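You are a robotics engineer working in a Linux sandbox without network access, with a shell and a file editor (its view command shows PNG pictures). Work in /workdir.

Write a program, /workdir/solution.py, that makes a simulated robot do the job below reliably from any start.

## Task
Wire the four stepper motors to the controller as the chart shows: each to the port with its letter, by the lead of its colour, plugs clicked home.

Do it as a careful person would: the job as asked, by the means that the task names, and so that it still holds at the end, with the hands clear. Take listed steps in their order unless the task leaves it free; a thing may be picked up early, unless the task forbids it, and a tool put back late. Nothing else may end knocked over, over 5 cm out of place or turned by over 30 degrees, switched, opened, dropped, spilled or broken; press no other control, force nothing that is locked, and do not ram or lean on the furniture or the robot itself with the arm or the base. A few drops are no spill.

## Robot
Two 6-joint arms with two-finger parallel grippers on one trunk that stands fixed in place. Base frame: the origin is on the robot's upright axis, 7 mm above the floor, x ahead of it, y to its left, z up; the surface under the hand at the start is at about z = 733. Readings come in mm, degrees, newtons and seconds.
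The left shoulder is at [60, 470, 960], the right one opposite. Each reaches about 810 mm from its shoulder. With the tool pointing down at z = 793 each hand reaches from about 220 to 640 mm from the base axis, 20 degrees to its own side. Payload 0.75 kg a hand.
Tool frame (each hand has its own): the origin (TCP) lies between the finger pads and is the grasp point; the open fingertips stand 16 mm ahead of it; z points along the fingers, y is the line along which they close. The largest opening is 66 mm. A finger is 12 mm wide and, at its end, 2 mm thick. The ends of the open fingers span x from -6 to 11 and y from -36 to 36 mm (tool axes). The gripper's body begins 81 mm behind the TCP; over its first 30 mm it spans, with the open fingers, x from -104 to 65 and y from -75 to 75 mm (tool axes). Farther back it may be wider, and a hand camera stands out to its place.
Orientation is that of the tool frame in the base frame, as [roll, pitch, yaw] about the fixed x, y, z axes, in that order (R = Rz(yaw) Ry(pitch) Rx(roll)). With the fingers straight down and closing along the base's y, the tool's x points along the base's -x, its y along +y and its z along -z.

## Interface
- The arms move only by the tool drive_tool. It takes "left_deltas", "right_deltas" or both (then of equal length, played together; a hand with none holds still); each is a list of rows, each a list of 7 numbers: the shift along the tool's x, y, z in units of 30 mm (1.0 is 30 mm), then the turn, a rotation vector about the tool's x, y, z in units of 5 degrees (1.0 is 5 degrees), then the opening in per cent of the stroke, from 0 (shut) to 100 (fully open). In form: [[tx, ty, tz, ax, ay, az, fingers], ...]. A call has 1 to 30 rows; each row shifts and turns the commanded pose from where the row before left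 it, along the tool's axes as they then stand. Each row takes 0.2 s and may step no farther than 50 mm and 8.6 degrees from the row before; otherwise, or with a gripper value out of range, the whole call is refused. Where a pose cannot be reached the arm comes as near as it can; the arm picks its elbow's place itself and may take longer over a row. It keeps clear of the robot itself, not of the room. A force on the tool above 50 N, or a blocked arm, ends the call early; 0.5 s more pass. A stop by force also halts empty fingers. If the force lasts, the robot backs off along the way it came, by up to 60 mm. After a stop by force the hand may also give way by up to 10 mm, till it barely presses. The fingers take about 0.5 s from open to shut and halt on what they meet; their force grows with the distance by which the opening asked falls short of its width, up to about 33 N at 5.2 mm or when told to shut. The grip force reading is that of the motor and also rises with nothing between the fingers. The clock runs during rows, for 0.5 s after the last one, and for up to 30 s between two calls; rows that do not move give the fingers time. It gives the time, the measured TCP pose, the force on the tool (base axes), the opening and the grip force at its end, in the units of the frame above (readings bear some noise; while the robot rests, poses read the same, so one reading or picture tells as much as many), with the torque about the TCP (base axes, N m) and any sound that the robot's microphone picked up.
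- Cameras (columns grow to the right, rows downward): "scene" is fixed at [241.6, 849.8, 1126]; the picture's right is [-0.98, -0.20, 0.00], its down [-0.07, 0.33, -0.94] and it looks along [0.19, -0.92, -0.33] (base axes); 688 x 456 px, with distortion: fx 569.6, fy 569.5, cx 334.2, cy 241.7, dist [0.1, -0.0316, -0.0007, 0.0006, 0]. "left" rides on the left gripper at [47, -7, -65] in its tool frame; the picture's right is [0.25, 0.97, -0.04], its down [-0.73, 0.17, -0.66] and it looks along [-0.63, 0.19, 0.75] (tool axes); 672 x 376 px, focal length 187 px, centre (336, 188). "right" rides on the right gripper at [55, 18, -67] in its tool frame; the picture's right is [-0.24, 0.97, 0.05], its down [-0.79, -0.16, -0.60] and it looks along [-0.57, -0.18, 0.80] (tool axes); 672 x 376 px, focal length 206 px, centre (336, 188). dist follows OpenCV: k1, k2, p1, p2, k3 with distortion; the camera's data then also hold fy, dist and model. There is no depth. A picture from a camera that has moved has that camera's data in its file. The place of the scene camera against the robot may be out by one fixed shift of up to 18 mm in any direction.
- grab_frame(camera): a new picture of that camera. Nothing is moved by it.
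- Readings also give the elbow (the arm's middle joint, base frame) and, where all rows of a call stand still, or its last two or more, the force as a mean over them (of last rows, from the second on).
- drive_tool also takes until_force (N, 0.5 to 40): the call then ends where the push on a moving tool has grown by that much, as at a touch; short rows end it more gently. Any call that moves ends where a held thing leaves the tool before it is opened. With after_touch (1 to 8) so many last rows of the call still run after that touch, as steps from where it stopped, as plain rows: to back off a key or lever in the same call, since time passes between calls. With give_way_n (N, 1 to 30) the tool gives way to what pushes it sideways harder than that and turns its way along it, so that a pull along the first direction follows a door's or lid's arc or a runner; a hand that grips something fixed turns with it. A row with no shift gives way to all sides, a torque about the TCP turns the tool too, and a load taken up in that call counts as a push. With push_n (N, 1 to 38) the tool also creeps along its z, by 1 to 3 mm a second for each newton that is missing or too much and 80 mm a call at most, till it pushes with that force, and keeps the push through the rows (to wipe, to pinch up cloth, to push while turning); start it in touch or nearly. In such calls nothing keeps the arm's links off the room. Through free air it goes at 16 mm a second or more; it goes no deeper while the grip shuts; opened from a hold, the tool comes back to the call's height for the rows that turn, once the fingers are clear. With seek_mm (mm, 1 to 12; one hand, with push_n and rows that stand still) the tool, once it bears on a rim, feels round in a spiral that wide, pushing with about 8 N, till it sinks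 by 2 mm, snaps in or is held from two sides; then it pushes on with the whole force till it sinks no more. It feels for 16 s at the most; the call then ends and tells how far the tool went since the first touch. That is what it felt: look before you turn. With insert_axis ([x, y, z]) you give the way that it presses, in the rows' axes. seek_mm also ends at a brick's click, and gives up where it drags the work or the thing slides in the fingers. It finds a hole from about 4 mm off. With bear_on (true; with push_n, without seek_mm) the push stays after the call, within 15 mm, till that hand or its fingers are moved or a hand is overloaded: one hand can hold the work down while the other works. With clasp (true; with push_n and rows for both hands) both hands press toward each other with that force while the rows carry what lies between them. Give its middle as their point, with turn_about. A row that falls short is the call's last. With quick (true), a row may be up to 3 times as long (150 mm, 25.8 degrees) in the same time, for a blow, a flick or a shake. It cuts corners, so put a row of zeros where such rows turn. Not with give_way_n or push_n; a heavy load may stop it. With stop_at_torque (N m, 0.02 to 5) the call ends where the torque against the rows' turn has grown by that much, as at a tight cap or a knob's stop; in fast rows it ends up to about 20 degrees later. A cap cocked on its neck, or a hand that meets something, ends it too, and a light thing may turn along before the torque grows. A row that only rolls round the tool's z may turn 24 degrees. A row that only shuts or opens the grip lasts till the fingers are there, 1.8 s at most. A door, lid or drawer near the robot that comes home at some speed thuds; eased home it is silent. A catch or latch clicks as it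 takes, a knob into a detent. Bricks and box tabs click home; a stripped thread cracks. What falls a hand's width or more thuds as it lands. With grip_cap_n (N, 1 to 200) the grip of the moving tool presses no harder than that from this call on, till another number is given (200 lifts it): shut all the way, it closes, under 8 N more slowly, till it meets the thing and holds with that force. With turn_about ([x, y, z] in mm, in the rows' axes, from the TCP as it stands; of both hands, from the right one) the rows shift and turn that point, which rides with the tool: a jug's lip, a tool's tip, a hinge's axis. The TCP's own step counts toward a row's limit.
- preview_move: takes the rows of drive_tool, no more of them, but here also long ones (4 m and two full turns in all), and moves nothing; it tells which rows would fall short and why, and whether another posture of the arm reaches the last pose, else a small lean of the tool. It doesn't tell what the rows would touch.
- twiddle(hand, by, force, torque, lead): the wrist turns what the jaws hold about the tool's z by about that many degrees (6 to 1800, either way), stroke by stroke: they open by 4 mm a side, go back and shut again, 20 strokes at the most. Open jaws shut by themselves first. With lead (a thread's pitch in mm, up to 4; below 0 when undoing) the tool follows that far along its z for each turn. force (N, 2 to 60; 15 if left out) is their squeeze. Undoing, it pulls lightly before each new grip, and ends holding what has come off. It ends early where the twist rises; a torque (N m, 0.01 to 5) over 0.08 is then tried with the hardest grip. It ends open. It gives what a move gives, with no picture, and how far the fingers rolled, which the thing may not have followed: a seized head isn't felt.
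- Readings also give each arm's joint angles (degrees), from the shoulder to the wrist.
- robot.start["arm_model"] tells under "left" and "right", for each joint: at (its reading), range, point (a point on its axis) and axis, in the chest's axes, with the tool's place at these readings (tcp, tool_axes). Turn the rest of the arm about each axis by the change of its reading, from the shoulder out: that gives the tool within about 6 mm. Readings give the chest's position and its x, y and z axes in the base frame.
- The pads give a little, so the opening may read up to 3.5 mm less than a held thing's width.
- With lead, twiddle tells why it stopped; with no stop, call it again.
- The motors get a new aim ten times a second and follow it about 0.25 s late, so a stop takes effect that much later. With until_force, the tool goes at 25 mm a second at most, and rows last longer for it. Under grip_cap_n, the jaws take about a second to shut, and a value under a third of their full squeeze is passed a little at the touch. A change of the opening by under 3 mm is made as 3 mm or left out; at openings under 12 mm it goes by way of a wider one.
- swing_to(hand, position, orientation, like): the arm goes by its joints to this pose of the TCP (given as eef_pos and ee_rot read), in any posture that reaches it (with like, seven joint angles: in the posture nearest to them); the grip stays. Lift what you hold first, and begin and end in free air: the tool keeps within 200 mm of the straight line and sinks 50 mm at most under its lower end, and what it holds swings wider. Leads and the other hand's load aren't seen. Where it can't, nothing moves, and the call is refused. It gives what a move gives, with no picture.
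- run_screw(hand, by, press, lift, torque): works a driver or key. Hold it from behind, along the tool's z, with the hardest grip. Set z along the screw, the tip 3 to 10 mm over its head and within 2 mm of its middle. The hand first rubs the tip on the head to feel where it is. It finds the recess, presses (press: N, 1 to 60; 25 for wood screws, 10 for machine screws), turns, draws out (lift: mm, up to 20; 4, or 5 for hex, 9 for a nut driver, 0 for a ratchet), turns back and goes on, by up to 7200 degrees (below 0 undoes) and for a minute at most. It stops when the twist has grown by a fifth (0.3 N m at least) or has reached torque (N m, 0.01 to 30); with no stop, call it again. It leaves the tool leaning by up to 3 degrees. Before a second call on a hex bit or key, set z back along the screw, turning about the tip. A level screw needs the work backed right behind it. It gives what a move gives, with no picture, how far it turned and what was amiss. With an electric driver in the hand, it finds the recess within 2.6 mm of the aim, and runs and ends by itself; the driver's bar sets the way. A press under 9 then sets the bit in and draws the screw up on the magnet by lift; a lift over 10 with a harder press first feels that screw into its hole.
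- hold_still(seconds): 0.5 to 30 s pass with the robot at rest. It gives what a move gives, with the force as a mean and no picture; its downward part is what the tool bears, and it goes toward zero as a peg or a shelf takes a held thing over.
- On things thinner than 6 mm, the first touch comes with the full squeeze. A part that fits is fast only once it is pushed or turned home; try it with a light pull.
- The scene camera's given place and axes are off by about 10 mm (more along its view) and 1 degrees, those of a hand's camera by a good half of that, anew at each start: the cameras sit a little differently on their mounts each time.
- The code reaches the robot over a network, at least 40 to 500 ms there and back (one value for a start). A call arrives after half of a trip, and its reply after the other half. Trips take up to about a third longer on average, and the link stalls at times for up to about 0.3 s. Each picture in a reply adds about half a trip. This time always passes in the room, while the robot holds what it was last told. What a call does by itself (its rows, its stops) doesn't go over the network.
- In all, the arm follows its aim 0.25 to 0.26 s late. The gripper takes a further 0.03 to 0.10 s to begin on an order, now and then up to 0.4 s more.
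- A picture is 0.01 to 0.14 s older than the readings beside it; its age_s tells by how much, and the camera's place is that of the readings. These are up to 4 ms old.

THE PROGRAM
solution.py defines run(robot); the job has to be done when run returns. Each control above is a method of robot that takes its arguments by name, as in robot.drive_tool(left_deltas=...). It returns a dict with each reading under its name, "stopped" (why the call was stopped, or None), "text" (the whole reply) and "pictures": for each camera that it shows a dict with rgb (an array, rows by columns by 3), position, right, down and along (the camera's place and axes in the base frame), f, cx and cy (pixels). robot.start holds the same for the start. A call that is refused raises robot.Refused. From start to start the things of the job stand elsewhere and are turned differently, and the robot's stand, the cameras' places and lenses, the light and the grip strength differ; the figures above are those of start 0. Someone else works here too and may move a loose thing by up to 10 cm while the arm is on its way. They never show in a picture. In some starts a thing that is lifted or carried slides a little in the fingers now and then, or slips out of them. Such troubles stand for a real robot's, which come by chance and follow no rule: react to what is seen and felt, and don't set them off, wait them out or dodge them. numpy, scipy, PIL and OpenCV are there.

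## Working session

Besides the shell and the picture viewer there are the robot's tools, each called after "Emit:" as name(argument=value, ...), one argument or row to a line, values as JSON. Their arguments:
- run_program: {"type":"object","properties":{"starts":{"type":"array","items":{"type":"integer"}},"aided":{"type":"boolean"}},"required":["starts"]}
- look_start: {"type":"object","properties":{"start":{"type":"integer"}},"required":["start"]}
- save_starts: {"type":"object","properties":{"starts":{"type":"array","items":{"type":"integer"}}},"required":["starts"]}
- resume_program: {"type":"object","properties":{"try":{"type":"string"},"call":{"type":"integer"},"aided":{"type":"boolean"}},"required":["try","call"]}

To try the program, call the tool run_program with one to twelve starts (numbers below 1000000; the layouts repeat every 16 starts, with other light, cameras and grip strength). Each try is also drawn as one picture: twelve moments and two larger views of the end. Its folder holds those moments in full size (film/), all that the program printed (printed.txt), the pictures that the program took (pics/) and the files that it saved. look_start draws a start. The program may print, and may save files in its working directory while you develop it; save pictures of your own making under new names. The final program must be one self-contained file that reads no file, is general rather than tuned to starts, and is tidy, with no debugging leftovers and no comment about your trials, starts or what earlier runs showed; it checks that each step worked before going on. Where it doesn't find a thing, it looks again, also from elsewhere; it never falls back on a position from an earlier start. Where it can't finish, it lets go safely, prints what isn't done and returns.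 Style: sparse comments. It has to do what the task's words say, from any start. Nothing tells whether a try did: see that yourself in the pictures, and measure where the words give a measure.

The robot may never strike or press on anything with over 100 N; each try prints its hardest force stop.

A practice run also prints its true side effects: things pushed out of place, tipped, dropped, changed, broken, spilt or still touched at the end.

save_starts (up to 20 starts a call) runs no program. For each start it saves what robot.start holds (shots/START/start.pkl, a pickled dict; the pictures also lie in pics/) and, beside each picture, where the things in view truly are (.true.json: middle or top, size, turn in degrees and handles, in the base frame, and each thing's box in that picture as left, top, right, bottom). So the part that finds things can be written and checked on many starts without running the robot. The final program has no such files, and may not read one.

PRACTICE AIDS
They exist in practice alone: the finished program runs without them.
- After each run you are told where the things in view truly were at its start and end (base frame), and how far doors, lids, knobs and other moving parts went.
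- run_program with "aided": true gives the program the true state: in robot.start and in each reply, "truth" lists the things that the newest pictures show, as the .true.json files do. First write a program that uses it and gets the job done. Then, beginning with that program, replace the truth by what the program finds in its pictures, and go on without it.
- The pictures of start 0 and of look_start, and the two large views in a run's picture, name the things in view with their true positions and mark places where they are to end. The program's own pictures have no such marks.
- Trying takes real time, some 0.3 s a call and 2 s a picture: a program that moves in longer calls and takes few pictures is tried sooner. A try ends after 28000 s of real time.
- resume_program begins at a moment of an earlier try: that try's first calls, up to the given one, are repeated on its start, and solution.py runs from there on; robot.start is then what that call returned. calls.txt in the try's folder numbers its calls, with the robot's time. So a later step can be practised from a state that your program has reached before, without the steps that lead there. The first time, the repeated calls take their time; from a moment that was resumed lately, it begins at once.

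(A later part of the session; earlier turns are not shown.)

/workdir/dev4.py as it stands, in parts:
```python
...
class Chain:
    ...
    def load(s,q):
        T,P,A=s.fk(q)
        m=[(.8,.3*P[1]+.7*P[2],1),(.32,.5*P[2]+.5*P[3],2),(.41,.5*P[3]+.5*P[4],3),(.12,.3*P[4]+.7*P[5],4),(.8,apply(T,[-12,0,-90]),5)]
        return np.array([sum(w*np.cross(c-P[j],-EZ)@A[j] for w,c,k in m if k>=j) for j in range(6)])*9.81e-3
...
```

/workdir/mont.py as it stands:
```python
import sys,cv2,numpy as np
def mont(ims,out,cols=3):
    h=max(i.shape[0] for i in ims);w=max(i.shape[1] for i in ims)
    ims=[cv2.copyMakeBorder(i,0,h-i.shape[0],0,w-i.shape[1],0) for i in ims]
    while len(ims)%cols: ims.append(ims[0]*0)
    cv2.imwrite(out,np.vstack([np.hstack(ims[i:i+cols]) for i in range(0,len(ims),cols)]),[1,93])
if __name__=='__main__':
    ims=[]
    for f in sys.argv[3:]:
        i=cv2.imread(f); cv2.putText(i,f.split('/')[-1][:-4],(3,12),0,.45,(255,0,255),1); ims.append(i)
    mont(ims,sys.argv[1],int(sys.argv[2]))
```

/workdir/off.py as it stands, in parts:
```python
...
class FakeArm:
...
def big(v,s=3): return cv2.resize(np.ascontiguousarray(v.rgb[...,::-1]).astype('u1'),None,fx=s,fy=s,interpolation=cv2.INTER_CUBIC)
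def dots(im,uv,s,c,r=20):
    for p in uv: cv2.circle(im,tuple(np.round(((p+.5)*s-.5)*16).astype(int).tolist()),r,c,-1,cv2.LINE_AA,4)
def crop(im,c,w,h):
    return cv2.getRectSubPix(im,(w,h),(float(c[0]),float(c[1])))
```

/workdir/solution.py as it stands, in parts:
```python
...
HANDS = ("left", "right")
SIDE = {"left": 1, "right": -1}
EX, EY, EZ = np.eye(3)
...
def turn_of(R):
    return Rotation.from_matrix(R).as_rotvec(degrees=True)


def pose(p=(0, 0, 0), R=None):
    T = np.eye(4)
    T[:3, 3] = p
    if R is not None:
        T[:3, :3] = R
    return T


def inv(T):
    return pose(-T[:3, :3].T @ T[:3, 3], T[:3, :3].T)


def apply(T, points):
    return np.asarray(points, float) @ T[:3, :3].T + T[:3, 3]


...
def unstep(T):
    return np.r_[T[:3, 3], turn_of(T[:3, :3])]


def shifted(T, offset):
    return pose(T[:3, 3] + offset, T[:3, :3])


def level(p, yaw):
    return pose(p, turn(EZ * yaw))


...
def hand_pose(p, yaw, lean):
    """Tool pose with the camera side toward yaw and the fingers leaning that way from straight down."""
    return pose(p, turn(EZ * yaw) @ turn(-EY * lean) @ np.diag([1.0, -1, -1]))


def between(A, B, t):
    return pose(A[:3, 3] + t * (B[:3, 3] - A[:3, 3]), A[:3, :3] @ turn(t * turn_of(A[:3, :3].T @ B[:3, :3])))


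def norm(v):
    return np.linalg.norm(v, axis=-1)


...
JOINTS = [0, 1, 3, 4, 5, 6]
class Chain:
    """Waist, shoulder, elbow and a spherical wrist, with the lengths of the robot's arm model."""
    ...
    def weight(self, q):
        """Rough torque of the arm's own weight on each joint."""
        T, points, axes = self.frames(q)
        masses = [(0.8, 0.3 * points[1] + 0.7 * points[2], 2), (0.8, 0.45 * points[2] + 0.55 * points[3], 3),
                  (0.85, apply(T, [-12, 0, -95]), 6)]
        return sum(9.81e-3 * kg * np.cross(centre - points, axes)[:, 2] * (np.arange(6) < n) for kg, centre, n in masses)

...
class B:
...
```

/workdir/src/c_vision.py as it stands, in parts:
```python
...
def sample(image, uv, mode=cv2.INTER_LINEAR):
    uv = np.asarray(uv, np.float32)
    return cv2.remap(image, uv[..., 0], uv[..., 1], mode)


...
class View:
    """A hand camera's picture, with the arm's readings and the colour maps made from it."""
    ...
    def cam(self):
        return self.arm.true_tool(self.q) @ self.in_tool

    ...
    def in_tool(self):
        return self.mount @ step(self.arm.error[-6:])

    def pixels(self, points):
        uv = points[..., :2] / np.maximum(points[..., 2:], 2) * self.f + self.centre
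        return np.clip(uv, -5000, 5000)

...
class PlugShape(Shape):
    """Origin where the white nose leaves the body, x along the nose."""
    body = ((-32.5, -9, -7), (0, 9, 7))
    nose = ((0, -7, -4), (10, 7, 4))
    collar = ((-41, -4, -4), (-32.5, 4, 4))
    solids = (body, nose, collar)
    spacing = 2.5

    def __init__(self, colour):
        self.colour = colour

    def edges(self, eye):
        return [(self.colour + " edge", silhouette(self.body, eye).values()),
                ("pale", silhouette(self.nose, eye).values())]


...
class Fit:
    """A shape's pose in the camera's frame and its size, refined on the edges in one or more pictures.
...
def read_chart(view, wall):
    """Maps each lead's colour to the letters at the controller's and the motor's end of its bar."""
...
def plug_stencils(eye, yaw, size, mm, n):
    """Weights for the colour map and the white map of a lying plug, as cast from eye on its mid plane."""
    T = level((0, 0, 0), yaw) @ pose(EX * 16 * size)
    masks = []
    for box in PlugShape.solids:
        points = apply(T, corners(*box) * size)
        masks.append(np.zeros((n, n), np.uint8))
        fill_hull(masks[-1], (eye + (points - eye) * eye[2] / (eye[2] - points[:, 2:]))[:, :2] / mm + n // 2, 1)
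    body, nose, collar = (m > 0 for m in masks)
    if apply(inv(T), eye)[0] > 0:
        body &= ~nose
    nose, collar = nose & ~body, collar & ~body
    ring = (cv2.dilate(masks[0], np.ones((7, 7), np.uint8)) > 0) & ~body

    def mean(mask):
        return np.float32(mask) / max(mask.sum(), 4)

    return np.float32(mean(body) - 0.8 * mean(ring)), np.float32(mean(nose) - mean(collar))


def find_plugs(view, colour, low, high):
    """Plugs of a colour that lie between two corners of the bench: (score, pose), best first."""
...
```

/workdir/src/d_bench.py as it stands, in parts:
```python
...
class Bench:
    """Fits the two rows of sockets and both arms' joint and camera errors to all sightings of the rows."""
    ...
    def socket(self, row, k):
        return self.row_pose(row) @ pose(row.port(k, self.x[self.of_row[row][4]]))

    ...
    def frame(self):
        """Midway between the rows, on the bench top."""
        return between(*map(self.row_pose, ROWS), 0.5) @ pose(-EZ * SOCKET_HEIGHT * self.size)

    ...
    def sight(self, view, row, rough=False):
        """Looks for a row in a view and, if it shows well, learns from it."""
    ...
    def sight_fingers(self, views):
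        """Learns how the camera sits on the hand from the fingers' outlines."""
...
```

```bash
cd /workdir && python3 mont.py v/m.jpg 2 runs/004_start0/pics/005_left.png runs/004_start0/pics/034_left.png; python3 -c "
import json
for t in json.load(open('shots/0/pics/000_scene.true.json')): print(t)" | head -20
```

```text
time_s
things
```

View /workdir/v/m.jpg

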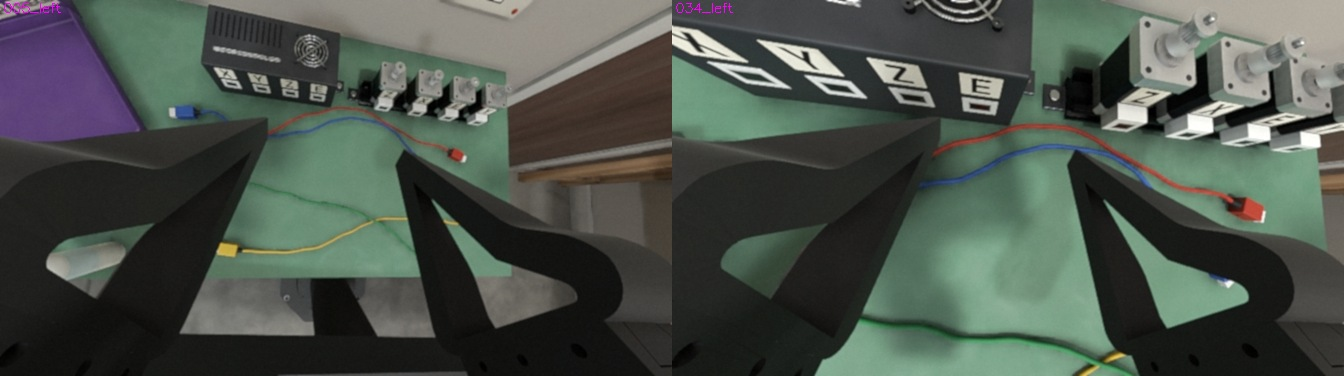

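```bash
cd /workdir && python3 -c "
import pickle
s=pickle.load(open('shots/0/start.pkl','rb'))
print({k:v for k,v in s.items() if k not in('pictures','arm_model','text')})
L,M,am=pickle.load(open('runs/004_start0/log.pkl','rb'))
print(M[5][3])
for t in L[0]['truth']: print(t)
" | cut -c1-1500; df -h /workdir | tail -1
```

```text
{'stopped': None, 'time': 0.0, 'left_eef_pos': [354.5, 221.7, 1041.3], 'left_ee_rot': [179.1, -0.9, 179.8], 'left_contact_force': [0.5, 0.6, -0.4], 'left_moment': [-0.02, 0.03, -0.01], 'left_width': 65.9, 'left_grasp_force': 0.1, 'left_joint angles': [40.2, 5.9, 0.0, 86.3, -0.1, 89.1, 39.9], 'left_elbow': [128.9, 411.9, 1252.0], 'right_eef_pos': [348.5, -39.9, 966.3], 'right_ee_rot': [-178.9, -0.8, -179.6], 'right_contact_force': [-0.4, -0.1, 0.0], 'right_moment': [-0.02, -0.04, 0.02], 'right_width': 65.9, 'right_grasp_force': 0.1, 'right_joint angles': [56.1, 35.5, 0.0, 55.1, 0.1, 90.8, 55.7], 'right_elbow': [183.9, -285.0, 1170.0], 'chest position': [0.0, -0.2, 959.9], 'chest axes': [[1.0, 0.0, 0.0], [0.0, 1.0, 0.0], [0.0, 0.0, 1.0]]}
{'stopped': None, 'text': "time: 17.4\nleft_eef_pos: [439.6, 110.2, 960.9]\nleft_ee_rot: [-2.8, -75.4, 172.8]\nleft_contact_force: [-4.7, 5.4, 4.9]\nleft_moment: [0.11, 0.22, 0.05]\nleft_width: 65.9\nleft_grasp_force: 0.0\nleft_joint angles: [59.8, 35.8, 0.0, 113.5, -132.1, 84.1, -23.8]\nleft_elbow: [172.1, 277.0, 1168.0]\nright_eef_pos: [300.2, -348.0, 999.6]\nright_ee_rot: [-180.0, 0.8, -90.0]\nright_contact_force: [5.9, 4.1, 2.5]\nright_moment: [-0.04, -0.04, -0.11]\nright_width: 65.9\nright_grasp_force: 0.0\nright_joint angles: [26.4, -15.8, 0.0, 118.4, 0.6, 77.0, -63.7]\nright_elbow: [37.8, -481.1, 1264.9]\nleft joints allow a turn about the tool's z of: [150.0, -190.0]\nchest position: [0.0, -0.2, 959.9]\nchest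 axes: [[1.0, 0.0, 0.0], [0.0, 1.0, 0.0], [0.0, 0.0, 1.0]]", 'time': 17.4, 'left_eef_pos': [439.6, 110.2, 960.9], 'left_ee_rot': [-2.8, -75.4, 172.8], 'left_contact_force': [-4.7, 5.4, 4.9], 'left_moment': [0.11, 0.22, 0.05], 'left_width': 65.9, 'left_grasp_force': 0.0, 'left_joint angles': [59.8, 35.8, 0.0, 113.5, -132.1, 84.1, -23.8], 'left_elbow': [172.1, 277.0, 1168.0], 'right_eef_pos': [300.2, -348.0, 999.6], 'right_ee_rot': [-180.0, 0.8, -90.0], 'right_contact_force': [5.9, 4.1, 2.5], 'right_moment': [-0.04, -0.04, -0.11], 'right_width': 65.9, 'right_grasp_force': 0.0, 'right_joint angles': [26.4, -15.8, 0.0, 118.4, 0.6, 77.0, -63.7], 'right_elbow': [37.8, -481.1, 1264.9], "left joints allow a turn about the tool's z of": [150.0, -190.0], 'chest position': [
{'name': 'green motor lead', 'centre': [355.0, 122.0, 736.0], 'corners': [[276.0, -90.0, 740.0], [276.0, -90.0, 740.0], [395.0, 347.0, 740.0], [395.0, 347.0, 740.0]], 'top_z': 740.0}
{'name': 'green motor plug', 'centre': [395.0, 367.0, 740.0], 'size': [18.0, 14.0, 42.0], 'yaw': 1.0, 'tilt': 90, 'foot_top_z': [733.0, 747.0]}
{'name': 'green motor plug', 'centre': [267.0, -108.0, 740.0], 'size': [18.0, 14.0, 42.0], 'yaw': 153.0, 'tilt': 90, 'foot_top_z': [733.0, 747.0]}
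{'name': 'yellow motor lead', 'centre': [334.0, 35.0, 736.0], 'corners': [[279.0, 255.0, 740.0], [375.0, -188.0, 740.0], [375.0, -188.0, 740.0], [279.0, 255.0, 740.0]], 'top_z': 740.0}
{'name': 'yellow motor plug', 'centre': [280.0, 275.0, 740.0], 'size': [18.0, 14.0, 42.0], 'yaw': -3.0, 'tilt': 90, 'foot_top_z': [733.0, 747.0]}
{'name': 'yellow motor plug', 'centre': [380.0, -208.0, 740.0], 'size': [18.0, 14.0, 42.0], 'yaw': -166.0, 'tilt': 90, 'foot_top_z': [733.0, 747.0]}
{'name': 'blue motor lead', 'centre': [499.0, 138.0, 736.0], 'corners': [[456.0, -64.0, 740.0], [468.0, -57.0, 739.0], [487.0, 354.0, 740.0], [487.0, 354.0, 740.0]], 'top_z': 740.0}
{'name': 'blue motor plug', 'centre': [482.0, 373.0, 740.0], 'size': [18.0, 14.0, 42.0], 'yaw': 14.0, 'tilt': 90, 'foot_top_z': [733.0, 747.0]}
{'name': 'blue motor plug', 'centre': [440.0, -77.0, 740.0], 'size': [18.0, 14.0, 42.0], 'yaw': 128.0, 'tilt': 90, 'foot_top_z': [733.0, 747.0]}
{'name': 'red motor lead', 'centre': [510.0, 123.0, 736.0], 'corners': [[433.0, 330.0, 740.0], [506.0, -95.0, 740.0], [508.0, -91.0, 739.0], [433.0, 330.0, 740.0]], 'top_z': 740.0}
{'name': 'red motor plug', 'centre': [422.0, 347.0, 740.0], 'size': [18.0, 14.0, 42.0], 'yaw': 33.0, 'tilt': 90, 'foot_top_z': [733.0, 747.0]}
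{'name': 'red motor plug', 'centre': [500.0, -114.0, 740.0], 'size': [18.0, 14.0, 42.0], 'yaw': 163.0, 'tilt': 90, 'foot_top_z': [733.0, 747.0]}
{'name': 'dropper bottle', 'centre': [259.0, 430.0, 786.0], 'size': [33.0, 33.0, 107.0], 'yaw': -122.0, 'tilt': 0, 'foot_top_z': [733.0, 840.0]}
{'name': 'dusting brush', 'centre': [327.0, 485.0, 788.0], 'size': [26.0, 26.0, 109.0], 'yaw': -133.0, 'tilt': 0, 'foot_top_z': [733.0, 842.0]}
/dev/vda        252G  1.7G   80G   3% /
```

```bash
cd /workdir && cat > src/e_arm.py <<'EOF'


# ---------------------------------------------------------------- moving an arm

STROKE = 66.0
PLAY = np.array([[-0.25, -0.9, -0.35, -0.25, -0.25, -0.25], [0.2, 0.4, 0.5, 0.25, 0.25, 0.25]])


class Trouble(Exception):
    """A step didn't go as it should."""


class Arm:
    """Moves one arm to true poses, allowing for its reading errors and the friction in its joints."""

    def __init__(self, robot, hand, bench):
        self.robot, self.hand, self.side, self.bench = robot, hand, SIDE[hand], bench
        self.chain = Chain(robot.start["arm_model"][hand], np.round(robot.start["chest position"]))
        self.mat_tint, self.play, self.opening = np.array([-0.28, -0.1]), PLAY.copy(), STROKE
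        self.read(robot.start)
        self.aim = self.chain.tool(self.q)

    def read(self, reply):
        position, angles, joints, self.width, force = (
            reply[f"{self.hand}_{key}"] for key in ("eef_pos", "ee_rot", "joint angles", "width", "contact_force"))
        q = self.chain.joints(pose(position, Rotation.from_euler("xyz", angles, degrees=True).as_matrix()))
        joints = np.array(joints)[JOINTS]
        self.q = q if q is not None and abs(q - joints).max() < 2 else joints
        self.force = np.array(force)

    @property
    def error(self):
        return self.bench.x[self.bench.of_arm[self.hand]]

    def true_tool(self, q, error=None):
        error = self.error if error is None else error
        return self.chain.tool(q + error[:6] + error[6:12] * self.chain.weight(q))

    @property
    def tool(self):
        return self.true_tool(self.q)

    def joints_for(self, T):
        """The joint readings at which the tool is truly at T; None if it can't be there."""
        q = self.chain.joints(T)
        if q is None:
            return None
        q = q - self.error[:6] - self.error[6:12] * self.chain.weight(q)
        low, high = self.chain.range.T
        return q if (q > low + 3).all() and (q < high - 3).all() and q[4] > 12 and q[2] > self.chain.crank + 12 else None

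    def route(self, A, B):
        """Poses along a straight line, turning the way the wrist allows; None if one is out of reach."""
        qa, qb = self.chain.joints(A), self.chain.joints(B)
        if qa is None or self.joints_for(B) is None:
            return None
        n = int(max(norm(B[:3, 3] - A[:3, 3]) / 24, abs(qb - qa)[3:].sum() / 7) + 1)
        poses = [between(A, B, t) for t in np.arange(1, n + 1) / n]
        if norm(turn_of(A[:3, :3].T @ B[:3, :3])) > 25:
            poses = [pose(T[:3, 3], self.chain.tool(qa + (qb - qa) * (k + 1) / n)[:3, :3]) for k, T in enumerate(poses)]
        return poses if all(self.chain.joints(T) is not None for T in poses) else None

    def drive(self, aims, **options):
        """Commands these poses one after the other. Gives the reply's text."""
        rows, text = [], ""
        for aim in aims:
            move = unstep(inv(self.aim) @ aim)
            n, start = int(max(norm(move[:3]) / 40, norm(move[3:]) / 8) + 1), self.aim
            for k in range(n):
                before, self.aim = self.aim, between(start, aim, (k + 1) / n)
                rows.append([*(unstep(inv(before) @ self.aim) / [30, 30, 30, 5, 5, 5]).round(7).tolist(),
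                             100 * self.opening / STROKE])
        for k in range(0, len(rows), 30):
            reply = self.robot.drive_tool(**{self.hand + "_deltas": rows[k:k + 30]}, **options)
            self.read(reply)
            text += reply["text"]
            trace(self, reply, options)  #dbg
            if reply["stopped"] or "out of reach" in reply["text"]:
                self.aim = self.chain.tool(self.q)
                raise Trouble(f"the {self.hand} arm was stopped: {reply['stopped'] or 'out of reach'}")
        return text

    def go(self, T):
        """A free move in a straight line."""
        poses = self.route(self.tool, T)
        if poses is None:
            raise Trouble(f"the {self.hand} arm can't reach {T[:3, 3].round()}")
        joints = [self.chain.joints(T) for T in poses]
        self.drive([self.chain.tool(q - self.error[:6] - self.error[6:12] * self.chain.weight(q) + PLAY.mean(0))
                    for q in joints])
        self.play = (self.play + PLAY) / 2

    def glide(self, point, goal, pace=6.0):
        """Brings a point of the tool straight to a goal without turning, leading each joint by its play."""
        start, q, aim, aims = apply(self.tool, point), self.q, self.aim, []
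        before, n = q, int(norm(goal - start) / pace + 1)
        for t in np.arange(1, n + 1) / n:
            for _ in range(40):
                wanted = self.chain.joints(aim)
                if wanted is None:
                    raise Trouble(f"the {self.hand} arm can't reach {goal.round()}")
                rest = np.clip(q, wanted - self.play[1], wanted - self.play[0])
                miss = start + t * (goal - start) - apply(self.true_tool(rest), point)
                if norm(miss) < 0.15:
                    break
                aim = shifted(aim, 0.7 * miss)
            q = rest
            aims.append(aim)
        text = self.drive(aims)
        lag, moved = self.chain.joints(self.aim) - self.q, self.q - before
        self.play = np.clip([np.where(moved < -0.08, lag, np.minimum(lag, self.play[0])),
                             np.where(moved > 0.08, lag, np.maximum(lag, self.play[1]))], -2.5, 2.5)
        return text

    def settle(self, point, goal, within=0.6, tries=6):
        for _ in range(tries):
            note("   settle", apply(self.tool, point) - goal)  #dbg
            if norm(apply(self.tool, point) - goal) < within:
                return True
            self.glide(point, goal)
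        note("   settle", apply(self.tool, point) - goal, "end")  #dbg
        return norm(apply(self.tool, point) - goal) < 2 * within

    def grip(self, opening, **options):
        self.opening = opening
        self.drive([self.aim] * 3, **options)

    def look(self):
        reply = self.robot.grab_frame(camera=self.hand)
        view = View(reply["pictures"][self.hand], self)
        keep(view, reply)  #dbg
        return view
EOF
cat > src/z_dev.py <<'EOF'


import pickle, time as _time, traceback
np.set_printoptions(precision=2, suppress=True, linewidth=220)
LOG = {"views": [], "moves": []}
CLOCK = [0.0, 0]
def note(*a):
    print("%6.1f #%d" % tuple(CLOCK), *[round(float(x), 2) if isinstance(x, (float, np.floating)) else x for x in a])
def trace(arm, reply, options):
    CLOCK[0] = reply["time"]; CLOCK[1] += 1
    extra = [l for l in reply["text"].split("\n") if not l.startswith(("time", "left_", "right_", "chest", "left joints", "right joints"))]
    if extra: note("TEXT", extra)
    LOG["moves"].append(dict(hand=arm.hand, aim=arm.aim, q=arm.q, force=arm.force, width=arm.width, t=reply["time"], options=options, n=CLOCK[1], moment=reply[arm.hand + "_moment"]))
def keep(view, reply):
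    CLOCK[1] += 1
    view.truth = reply.get("truth"); view.n = CLOCK[1]
    LOG["views"].append(dict(hand=view.arm.hand, q=view.q, width=view.width, x=view.arm.bench.x.copy(), n=CLOCK[1], truth=view.truth, tint=view.arm.mat_tint,
                             pic={k: v for k, v in reply["pictures"][view.arm.hand].items() if k != "rgb"}))
_run = run
def run(robot):
    LOG["model"] = robot.start["arm_model"]; t = _time.process_time()
    try:
        _run(robot)
    except Exception:
        traceback.print_exc(file=__import__("sys").stdout); raise
    finally:
        note("cpu", _time.process_time() - t)
        pickle.dump(LOG, open("log.pkl", "wb"))
EOF
cat > build.py <<'EOF'
import glob,sys,re
final='final' in sys.argv
files=sorted(glob.glob('/workdir/src/[a-y]_*.py'))+[a for a in sys.argv[1:] if a.endswith('.py')]
src=''.join(open(f).read() for f in files)
if final: src=''.join(l for l in src.splitlines(True) if not l.rstrip().endswith('#dbg'))
else: src+=open('/workdir/src/z_dev.py').read()
compile(src,'solution.py','exec'); open('/workdir/solution.py','w').write(src); print(len(src.splitlines()),'lines')
EOF
mkdir -p exp; cat > exp/e1.py <<'EOF'

PINCH=np.array([3.35,0,13])
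def survey(robot):
    bench=Bench(); arms=[Arm(robot,h,bench) for h in HANDS]
    for a in arms[::-1]: a.go(hand_pose((300,a.side*350,1000),a.side*90,0))
    for a in arms[::-1]:
        s=a.side; views=[]
        for k,(p,yaw,lean) in enumerate([((380,30+s*130,980),0,45),((430,s*130,860),0,60),((480,s*230,850),-s*25,50),((470,s*60,850),s*20,45),((480,s*200,870),s*45,30),((440,s*200,880),-s*50,35),((520,s*170,890),0,20),((470,s*130,830),0,45)]):
            a.go(hand_pose(p,yaw,lean)); v=a.look(); views.append(v)
            for row in ROWS: bench.sight(v,row,True)
        bench.sight_fingers(views)
        note(a.error, bench.x[-10:],bench.height)
        if a.hand=='right':
            a.go(bench.frame@hand_pose((-140,-60,200),0,100)); v=a.look()
            note(read_chart(v,bench.frame@pose(EX*130)))
            a.go(hand_pose((300,-350,1000),0,30))
    return bench,arms
def run(robot):
    bench,(L,R)=survey(robot); a=L
    tr=[t for t in robot.start['truth'] if t['name']=='yellow motor plug' and t['centre'][1]>0][0]
    P=level(tr['centre'],tr['yaw']+90)@pose(EX*11)
    a.grip(40)
    G=P@hand_pose((-17,0,0),0,40)@pose(-PINCH)
    for dz in (120,70,35):
        a.go(shifted(G,EZ*dz)); a.settle(PINCH,apply(G,PINCH)+EZ*dz); v=a.look()
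        f=find_plugs(v,'yellow',P[:3,3]-60,P[:3,3]+60)
        note(dz,[(s,unstep(inv(P)@T)) for s,T in f])
    a.settle(PINCH,apply(G,PINCH)+EZ*15); a.look()
    a.settle(PINCH,apply(G,PINCH)+EZ*1); a.look()
    a.grip(0); note(a.width); a.look()
    a.glide(PINCH,apply(G,PINCH)+EZ*50); a.look()
    S=bench.socket(ROWS[0],1)
    G=S@hand_pose((-17-35,0,0),0,40)@pose(-PINCH)
    a.go(shifted(G,EZ*40-EX*30)); a.look()
    a.go(G); a.settle(PINCH,apply(G,PINCH)); v=a.look(); bench.sight(v,ROWS[0])
    G=S@hand_pose((-17-17,0,0),0,40)@pose(-PINCH)
    a.settle(PINCH,apply(G,PINCH)); v=a.look(); bench.sight(v,ROWS[0])
    LOG['bench']=bench.x
EOF
python3 build.py exp/e1.py
```

```text
910 lines
```

Emit:
run_program(
  starts=[0],
  aided=true,
)

```text
start 0: the program ran to its end; ended at 169 s after 80 calls; force stops 0; side effects: mw yellow lead a is still touched; picture: runs/007_start0/film.png
truly, at the start (base frame, mm): green motor lead middle [355.0, 122.0, 736.0]; green motor plug middle [395.0, 367.0, 740.0], turned 1.0 degrees; green motor plug middle [267.0, -108.0, 740.0], turned 153.0 degrees; yellow motor lead middle [334.0, 35.0, 736.0]; yellow motor plug middle [280.0, 275.0, 740.0], turned -3.0 degrees; yellow motor plug middle [380.0, -208.0, 740.0], turned -166.0 degrees; blue motor lead middle [499.0, 138.0, 736.0]; blue motor plug middle [482.0, 373.0, 740.0], turned 14.0 degrees; blue motor plug middle [440.0, -77.0, 740.0], turned 128.0 degrees; red motor lead middle [510.0, 123.0, 736.0]; red motor plug middle [422.0, 347.0, 740.0], turned 33.0 degrees; red motor plug middle [500.0, -114.0, 740.0], turned 163.0 degrees; dropper bottle middle [259.0, 430.0, 786.0], turned -122.0 degrees; dusting brush middle [327.0, 485.0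, 788.0], turned -133.0 degrees
truly, at the end (base frame, mm): green motor lead middle [362.0, 123.0, 736.0]; green motor plug middle [395.0, 367.0, 740.0], turned 1.0 degrees; green motor plug middle [270.0, -103.0, 740.0], turned 150.0 degrees; yellow motor lead middle [388.0, 76.0, 741.0]; yellow motor plug middle [511.0, 260.0, 762.0], turned -86.0 degrees; yellow motor plug middle [374.0, -167.0, 740.0], turned -164.0 degrees; blue motor lead middle [499.0, 138.0, 736.0]; blue motor plug middle [482.0, 373.0, 740.0], turned 14.0 degrees; blue motor plug middle [440.0, -77.0, 740.0], turned 128.0 degrees; red motor lead middle [510.0, 123.0, 736.0]; red motor plug middle [422.0, 347.0, 740.0], turned 33.0 degrees; red motor plug middle [500.0, -114.0, 740.0], turned 163.0 degrees; dusting brush middle [327.0, 485.0, 788.0], turned -133.0 degrees; dropper bottle middle [259.0, 430.0, 786.0], turned -122.0 degrees; cleaning caddy middle [480.0, 578.0, 754.0], turned -52.0 degrees; grease pot middle [254.0, 570.0, 765.0], turned -43.0 degrees
, 0.98, array([ 0.05, -0.22, -0.31, -0.44,  0.41, -0.25]))
  97.0 #35 sight left motors (0, 0.0, array([0., 0., 0., 0., 0., 0.]))
 108.3 #38 sight left controller (96, 1.0, array([ 0.18,  0.76,  0.58, -0.02, -0.28,  0.07]))
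 108.3 #38 sight left motors (0, 0.0, array([0., 0., 0., 0., 0., 0.]))
 120.4 #41 sight left controller (139, 0.99, array([  0.48,  -2.6 , -17.41,  -1.63,  -0.84,  -0.09]))
 120.4 #41 sight left motors (146, 0.9, array([-0.26,  0.22, -0.21, -0.01,  0.38, -0.08]))
 125.6 #43 sight left controller (290, 0.99, array([-0.13,  0.17, -0.13, -0.02, -0.18, -0.03]))
 125.6 #43 sight left motors (184, 0.98, array([-0.17,  0.16, -0.05, -0.03,  0.16, -0.02]))
 125.6 #43 fingers 458 0.88 [-0.04  0.4  -0.13  0.2   0.15  0.56]
 125.6 #43 [ 0.15  0.35 -0.42 -1.42  0.53 -1.75  0.   -0.   -0.01  0.06  0.01  0.   -9.22  0.11 -0.56 -0.09  0.15 -0.28] [538.33 243.26 761.95   4.26   0.98 558.82 -36.12 762.29   4.25   0.98] 732.52
 132.7 #45    settle [ 1.46 -3.53 -1.44]
 133.6 #46    settle [-0.67 -0.52  1.48]
 134.6 #47    settle [ 0.01  0.25 -0.19]
 134.6 #48 120 [(0.9344276189804077, array([ 2.23, -1.53, -0.6 ,  0.  ,  0.  , -3.  ]))]
 136.3 #49    settle [ 1.31 -3.24  6.06]
 137.5 #50    settle [ 0.73 -0.48  1.39]
 138.4 #51    settle [ 0.1   0.63 -0.  ]
 139.4 #52    settle [-0.41  1.05  0.04]
 140.3 #53    settle [0.11 0.25 0.44]
 140.3 #54 70 [(0.9495900869369507, array([ 2.23, -1.53, -0.6 ,  0.  ,  0.  , -3.  ]))]
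 141.9 #55    settle [-0.   -0.    5.31]
 142.8 #56    settle [ 0.27 -0.26  0.94]
 143.8 #57    settle [-0.09  0.92 -0.67]
 144.7 #58    settle [ 0.91 -0.59  0.52]
 145.7 #59    settle [ 0.18  0.43 -0.07]
 145.7 #60 35 [(0.9728760123252869, array([ 2.19,  0.66, -0.6 ,  0.  ,  0.  ,  5.  ]))]
 145.7 #60    settle [ 0.18  0.43 19.93]
 147.7 #61    settle [ 0.06 -0.19  0.08]
 147.7 #62    settle [ 0.06 -0.19 14.08]
 149.3 #63    settle [ 0.33 -0.2  -0.22]
 151.2 #65 16.6
 161.4 #71    settle [-3.86 -1.72  3.86]
 162.3 #72    settle [-1.87 -1.34 -0.06]
 163.3 #73    settle [-0.25 -0.34  0.46]
 164.2 #74    settle [-0.15 -0.34  0.46]
 164.2 #75 sight left controller (305, 1.0, array([ 0.02, -0.05, -0.49, -0.06, -0.38, -0.08]))
 164.2 #75    settle [-18.27  -1.58   0.35]
 166.2 #76    settle [-1.13  0.96 -1.41]
 167.1 #77    settle [-0.32 -1.36  0.64]
 168.1 #78    settle [-0.51  0.33  0.19]
 169.0 #79    settle [ 0.44 -0.28 -0.08]
 169.0 #80 sight left controller (364, 0.97, array([ 0.  , -0.39, -0.35, -0.04, -0.19, -0.07]))
 169.0 #80 cpu 3.45
```

```bash
cd /workdir && head -42 runs/007_start0/printed.txt | cut -c1-200; cd runs/007_start0/pics; ls *.png | tr '\n' ' '; python3 - <<'EOF'
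import cv2,glob,sys
sys.path.insert(0,'/workdir')
from mont import mont
fs=sorted(glob.glob('*_left.png'))[-8:]
mont([cv2.resize(cv2.imread(f)[40:240,210:460],None,fx=1.5,fy=1.5,interpolation=cv2.INTER_CUBIC) for f in fs],'/workdir/v/m.jpg',4)
EOF
```

```text
  12.5 #4 sight right controller (66, 1.0, array([552.23, 222.29, 730.4 ,  -2.95,   0.44,   3.16]))
  12.5 #4 sight right motors (120, 0.99, array([568.24, -44.19, 756.72,   0.15,   0.45,   3.41]))
  16.6 #6 sight right controller (110, 1.0, array([ 6.43, -1.76,  3.11, -0.16, -0.59, -0.46]))
  16.6 #6 sight right motors (150, 1.0, array([-0.69, -1.81, -0.67, -0.14,  0.44, -0.1 ]))
  21.8 #8 sight right controller (121, 1.0, array([-1.23, -2.31, -1.78, -0.4 ,  0.12, -0.34]))
  21.8 #8 sight right motors (160, 1.0, array([ 0.34,  1.72, -0.81,  0.08,  0.26, -0.03]))
  30.4 #11 sight right controller (39, 1.0, array([-0.31, -0.91,  0.25, -0.19, -0.37, -0.09]))
  30.4 #11 sight right motors (177, 1.0, array([ 0.14,  0.11, -0.06, -0.01, -0.05,  0.01]))
  32.7 #13 sight right controller (0, 0.0, array([0., 0., 0., 0., 0., 0.]))
  32.7 #13 sight right motors (50, 0.98, array([ 0.35,  0.09,  0.39, -0.04,  0.01, -0.06]))
  44.0 #16 sight right controller (0, 0.0, array([0., 0., 0., 0., 0., 0.]))
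  44.0 #16 sight right motors (31, 0.97, array([ 0.62, -0.6 ,  0.18,  0.13, -1.65, -0.03]))
  56.1 #19 sight right controller (59, 0.54, array([ 2.81, -2.93, -8.58, -1.16, -3.15, -1.28]))
  56.1 #19 sight right motors (135, 0.87, array([ 0.69,  0.12,  0.43, -0.05, -0.12, -0.07]))
  61.3 #21 sight right controller (133, 1.0, array([ 0.04, -0.81,  0.23, -0.16, -0.28, -0.13]))
  61.3 #21 sight right motors (190, 1.0, array([ 0.11, -0.11, -0.02, -0.03, -0.05, -0.01]))
  61.3 #21 fingers 497 0.97 [-0.07 -0.05  0.12 -0.16 -0.19 -0.6 ]
  61.3 #21 [-0.05 -0.03 -0.21 -1.23 -1.47  1.87  0.    0.01  0.01 -0.06  0.03 -0.   -0.75  4.66 -5.96 -0.44 -0.52  0.34] [550.33 235.76 761.19   3.38   0.98 566.23 -44.64 762.06   3.36   0.98] 732.02
  66.0 #23 letters ['X', 'Y', 'Z', 'E'] 3.58 0.68
  66.0 #23 letters ['X', 'Y', 'Z', 'E'] 3.48 0.65
  66.0 #23 {'red': ('X', 'X'), 'yellow': ('Y', 'Y'), 'green': ('Z', 'Z'), 'blue': ('E', 'E')}
  76.8 #26 sight left controller (94, 1.0, array([-16.89,  -2.34, -10.49,  -1.82,   1.23,   2.29]))
  76.8 #26 sight left motors (111, 1.0, array([ 1.44,  0.31, -2.89,  0.07,  0.01,  0.06]))
  80.8 #28 sight left controller (198, 1.0, array([-1.93,  2.03, -0.99,  0.33,  0.21,  0.07]))
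  80.8 #28 sight left motors (141, 0.99, array([-0.3 , -0.28, -0.32, -0.05,  0.27, -0.08]))
  86.1 #30 sight left controller (90, 0.94, array([-5.15,  1.14, -0.61,  0.16,  0.33,  0.13]))
  86.1 #30 sight left motors (150, 0.96, array([ 0.45, -1.58, -0.57, -0.17,  0.27, -0.1 ]))
  94.5 #33 sight left controller (79, 1.0, array([ 0.44,  0.11,  0.27, -0.17, -0.16, -0.05]))
  94.5 #33 sight left motors (178, 0.99, array([-0.09,  0.24,  0.44,  0.07,  0.17,  0.06]))
  97.0 #35 sight left controller (136, 0.98, array([ 0.05, -0.22, -0.31, -0.44,  0.41, -0.25]))
  97.0 #35 sight left motors (0, 0.0, array([0., 0., 0., 0., 0., 0.]))
 108.3 #38 sight left controller (96, 1.0, array([ 0.18,  0.76,  0.58, -0.02, -0.28,  0.07]))
 108.3 #38 sight left motors (0, 0.0, array([0., 0., 0., 0., 0., 0.]))
 120.4 #41 sight left controller (139, 0.99, array([  0.48,  -2.6 , -17.41,  -1.63,  -0.84,  -0.09]))
 120.4 #41 sight left motors (146, 0.9, array([-0.26,  0.22, -0.21, -0.01,  0.38, -0.08]))
 125.6 #43 sight left controller (290, 0.99, array([-0.13,  0.17, -0.13, -0.02, -0.18, -0.03]))
 125.6 #43 sight left motors (184, 0.98, array([-0.17,  0.16, -0.05, -0.03,  0.16, -0.02]))
 125.6 #43 fingers 458 0.88 [-0.04  0.4  -0.13  0.2   0.15  0.56]
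 125.6 #43 [ 0.15  0.35 -0.42 -1.42  0.53 -1.75  0.   -0.   -0.01  0.06  0.01  0.   -9.22  0.11 -0.56 -0.09  0.15 -0.28] [538.33 243.26 761.95   4.26   0.98 558.82 -36.12 762.29   4.25   0.98] 732.52
 132.7 #45    settle [ 1.46 -3.53 -1.44]
 133.6 #46    settle [-0.67 -0.52  1.48]
 134.6 #47    settle [ 0.01  0.25 -0.19]
000_left.png 000_right.png 000_scene.png 005_right.png 008_right.png 011_right.png 015_right.png 017_right.png 021_right.png 025_right.png 028_right.png 031_right.png 035_left.png 038_left.png 041_left.png 045_left.png 047_left.png 051_left.png 055_left.png 058_left.png 064_left.png 071_left.png 077_left.png 079_left.png 082_left.png 084_left.png 086_left.png 089_left.png 094_left.png 100_left.png 
```

View /workdir/v/m.jpg

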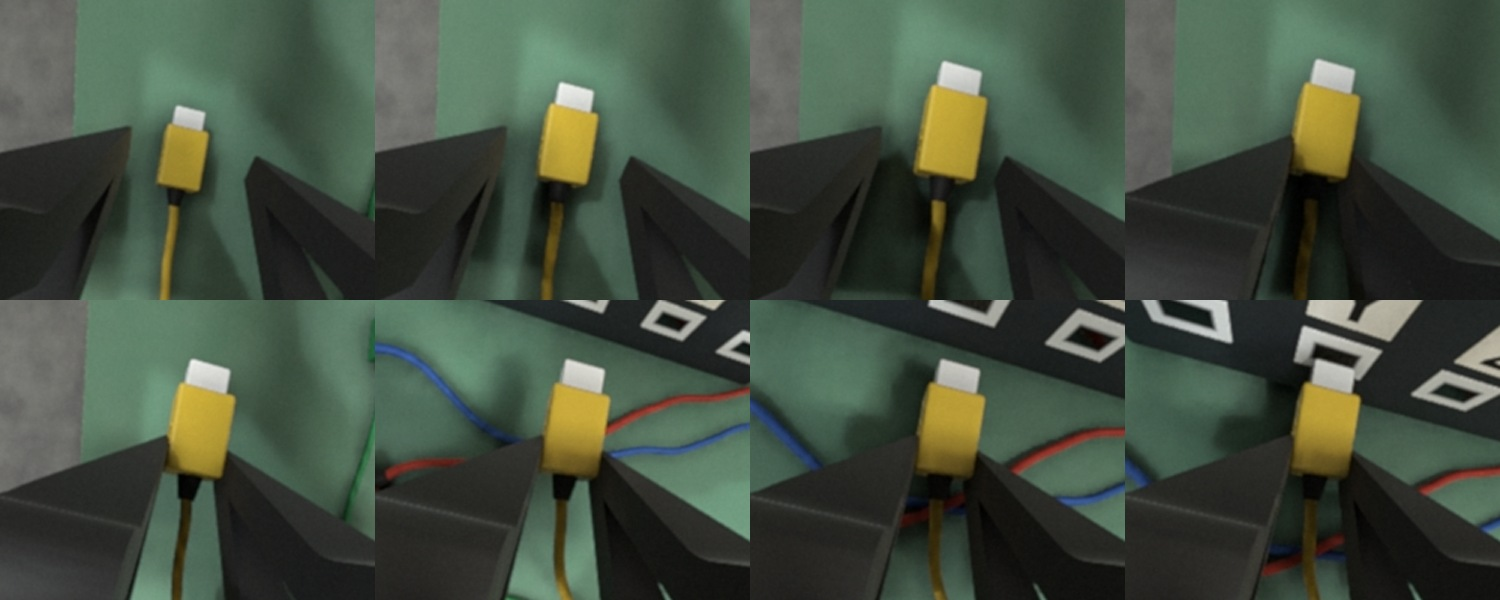

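```bash
cd /workdir && tail -12 runs/007_start0/calls.txt | cut -c1-150; cat >> off.py <<'EOF'
def load(run):
    L=pickle.load(open(run+'/log.pkl','rb')); b=Bench(); A={h:FakeArm(h,L['model'][h],b) for h in HANDS}; V=[]
    fs=[f for f in glob.glob(run+'/pics/*.png') if int(f.split('/')[-1].split('_')[0])>0 and 'scene' not in f.split('/')[-1]]
    fs.sort(key=lambda f:int(f.split('/')[-1].split('_')[0]))
    for l,f in zip(L['views'],fs):
        a=A[l['hand']];a.q=l['q'];a.width=l['width'];a.mat_tint=l['tint']
        v=View(dict(l['pic'],rgb=cv2.imread(f)[...,::-1]),a);v.truth=l['truth'];v.n=l['n'];v.x=l['x'];v.file=f;V.append(v)
    b.x=L['views'][-1]['x'].copy(); b.log=L; b.arms=A
    return b,V
EOF
python3 - <<'EOF'
from off import *
b,V=load('runs/007_start0')
mont([crop(big(V[i],7),(338*7,128*7),400,700) for i in (-6,-4,-1)],'v/m.jpg',3)
EOF
```

```text
69 159.7 s drive_tool
70 159.9 s grab_frame
71 161.4 s drive_tool
72 162.3 s drive_tool
73 163.3 s drive_tool
74 164.2 s drive_tool
75 164.4 s grab_frame
76 166.2 s drive_tool
77 167.1 s drive_tool
78 168.1 s drive_tool
79 169.0 s drive_tool
80 169.2 s grab_frame
```

View /workdir/v/m.jpg

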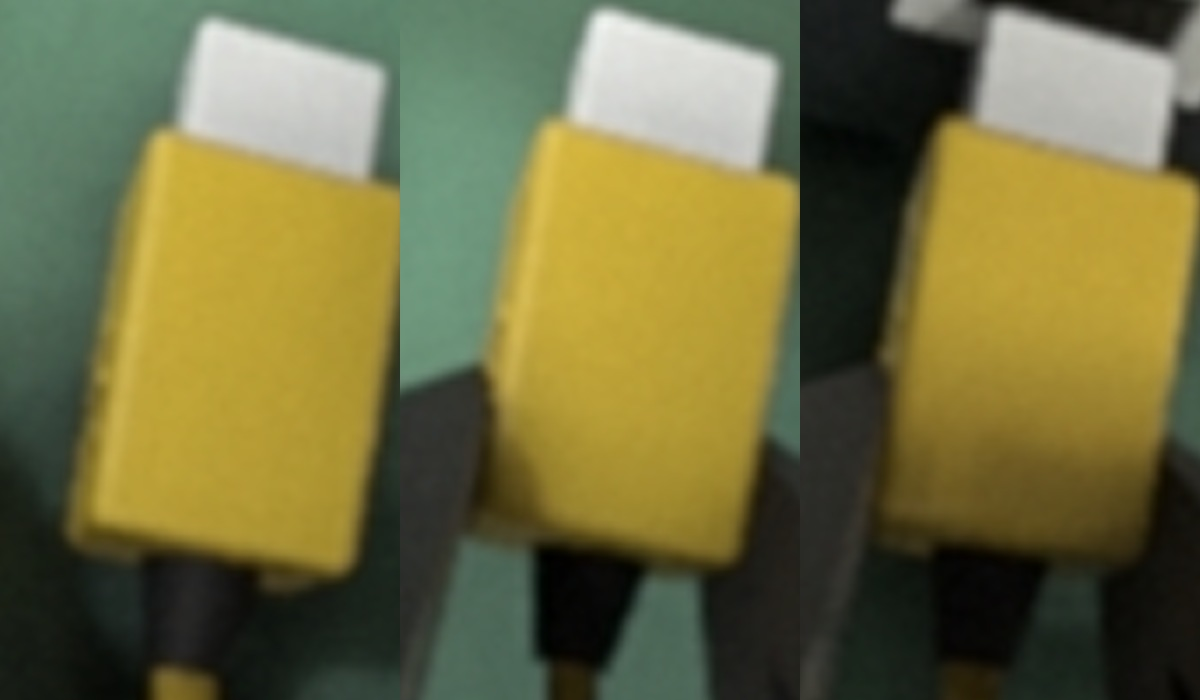

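```bash
cd /workdir && cat > t2.py <<'EOF'
from off import *
b,V=load('runs/007_start0')
P=level([280,275,b.height+7],87)
ims=[]
for i,z in ((-6,7),(-6,4),(-7,7),(-8,7)):
    v=V[i]
    xs=np.arange(30,-35,-.1);ys=np.arange(15,-15,-.1)
    g=apply(P,np.stack(np.broadcast_arrays(xs[:,None],ys[None],z),-1))
    im=sample(v.rgb,v.pixels(apply(inv(v.cam),g)),cv2.INTER_CUBIC)[...,::-1].clip(0,255).astype('u1').copy()
    for k in range(0,650,50): cv2.line(im,(0,k),(20,k),(255,0,255)); cv2.putText(im,str(30-k//10),(22,k+4),0,.4,(255,0,255))
    for k in range(0,300,50): cv2.line(im,(k,0),(k,20),(255,0,255))
    ims.append(im); print(apply(inv(P),v.cam[:3,3]))
mont(ims,'v/m.jpg',4)
EOF
python3 t2.py
```

```text
[-24.86  15.57  88.68]
[-24.86  15.57  88.68]
[-24.6   15.57 102.68]
[-23.85  16.1  122.89]
```

View /workdir/v/m.jpg

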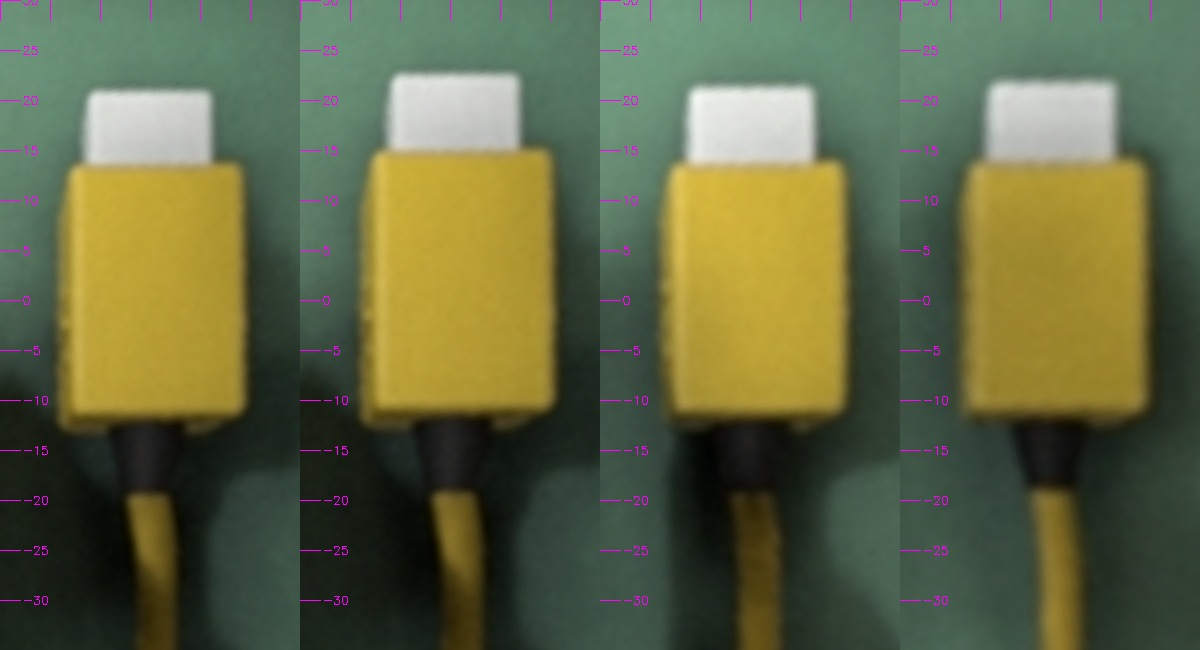

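```bash
cd /workdir && python3 - <<'EOF'
import re
s=open('src/c_vision.py').read()
s=s.replace("body = ((-32.5, -9, -7), (0, 9, 7))","body = ((-26, -9, -7), (0, 9, 7))").replace("nose = ((0, -7, -4), (10, 7, 4))","nose = ((0, -6.5, -3.5), (9, 6.5, 3.5))").replace("collar = ((-41, -4, -4), (-32.5, 4, 4))","collar = ((-34, -4, -4), (-26, 4, 4))")
s=s.replace("EX * 16 *","EX * 13 *")
open('src/c_vision.py','w').write(s)
EOF
cat > t3.py <<'EOF'
from off import *
b,V=load('runs/007_start0')
P=level([280,275,b.height+7],87)@pose(EX*13.6)
sh=PlugShape('yellow')
for i in (-10,-9,-8,-7,-6):
    v=V[i]; f=Fit([(v,sh)],inv(v.cam)@P,b.size,[3,3,3,3,3,8,1e-4])
    print(f.count,round(f.share,2),unstep(inv(P)@v.cam@f.T),round(f.bias,2),np.sqrt(np.diag(f.covariance)))
H=v.in_tool@f.T; H0=H
for i in (-5,-4,-3,-2,-1):
    v=V[i]; f=Fit([(v,sh)],inv(v.in_tool)@H,b.size,[3,3,3,3,3,8,1e-4])
    print(f.count,round(f.share,2),unstep(inv(H0)@v.in_tool@f.T),round(f.bias,2),apply(inv(v.in_tool@f.T),[3.35,0,13]))
print(unstep(inv(b.socket(ROWS[0],1))@v.cam@f.T))
im=big(v,6)
for _,a,o,n,uv,w in f.found: dots(im,uv[w>0],6,(255,0,255)); dots(im,v.pixels(apply(f.T,a+f.size*o)),6,(255,0,0))
cv2.imwrite('v/m.jpg',crop(im,(342*6,118*6),500,700))
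EOF
python3 t3.py
cat > exp/lib.py <<'EOF'

import pickle
PINCH=np.array([3.35,0,13])
def restore(robot,run,call):
    L=pickle.load(open('/workdir/runs/'+run+'/log.pkl','rb'))
    bench=Bench(); arms=[Arm(robot,h,bench) for h in HANDS]
    bench.x=[v for v in L['views'] if v['n']<=call][-1]['x'].copy(); bench.mean=bench.x.copy(); bench.spread=np.r_[ARM_SPREAD*.1,ARM_SPREAD*.1,[1,1,1,.2,.001]*2]; bench.seen={*ROWS,*arms}
    for a in arms:
        m=[m for m in L['moves'] if m['hand']==a.hand and m['n']<=call][-1]; a.aim=m['aim']; a.opening=0 if a.width<19 else a.width
    CLOCK[1]=call
    return bench,arms
EOF
cat > exp/e2.py <<'EOF'

def run(robot):
    b,(a,R)=restore(robot,'007_start0',80)
    v=a.look(); sh=PlugShape('yellow')
    H=pose(PINCH)@inv(hand_pose((-19,0,0),0,40))
    f=Fit([(v,sh)],inv(v.in_tool)@H,b.size,[3,3,1,2,3,5,1e-4]); H=v.in_tool@f.T
    S=b.socket(ROWS[0],1); tip=apply(H,EX*9*b.size)
    note(f.share,unstep(inv(S)@a.tool@H))
    a.settle(tip,apply(S,-EX*3),.4); a.look()
    for x in (0,2,4,6,8,10,12,14,16):
        if x<=2: a.glide(tip,apply(S,EX*x))
        else: a.drive([shifted(a.aim,S[:3,0]*2)])
        v=a.look(); f=Fit([(v,sh)],inv(v.in_tool)@H,b.size,[3,3,1,2,3,5,1e-4])
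        note(x,apply(inv(S)@a.tool,tip),a.force,'slip',unstep(inv(H)@v.in_tool@f.T))
EOF
python3 build.py exp/lib.py exp/e2.py
```

```text
32 1.0 [ 0.8  -0.79  0.15  0.38 -3.05  0.57] 0.03 [16.38  7.2  88.91  2.16  2.81  0.75  0.42]
48 1.0 [ 0.92 -0.78 -0.47  0.84 -3.64  0.76] 0.06 [20.18  8.94 82.93  1.5   2.73  0.58  0.51]
61 1.0 [ 1.5  -1.1  -1.81  1.41 -5.16  1.12] 0.1 [23.7  10.46 75.84  1.2   1.85  0.45  0.6 ]
63 1.0 [ 2.13 -1.47 -3.13  2.33 -7.38  1.64] 0.09 [26.71 11.29 70.08  1.03  0.82  0.32  0.65]
67 0.97 [ 0.54 -0.83 -0.2  -0.32 -4.21  0.62] 0.19 [28.03 11.78 63.87  0.77  0.64  0.28  0.71]
53 0.98 [ 0.61  1.01  0.6  -1.56 -0.04 -0.53] 0.17 [-20.6   -0.47   2.52]
52 0.98 [ 1.04  0.78 -0.42 -1.1  -1.2  -0.42] 0.06 [-20.95  -0.2    3.97]
52 0.96 [ 1.34 -0.08 -0.85 -4.22 -0.91 -0.1 ] 0.25 [-21.27   0.54   4.36]
46 0.87 [ 0.21  0.64  0.15 -0.2  -0.76 -0.2 ] 0.04 [-20.17   0.07   3.23]
49 0.91 [ 0.83 -0.01 -0.24 -4.6  -1.21  0.18] 0.17 [-20.75   0.59   3.85]
[-12.37  -1.1   -1.38  -5.53  -6.24   0.73]
897 lines
```

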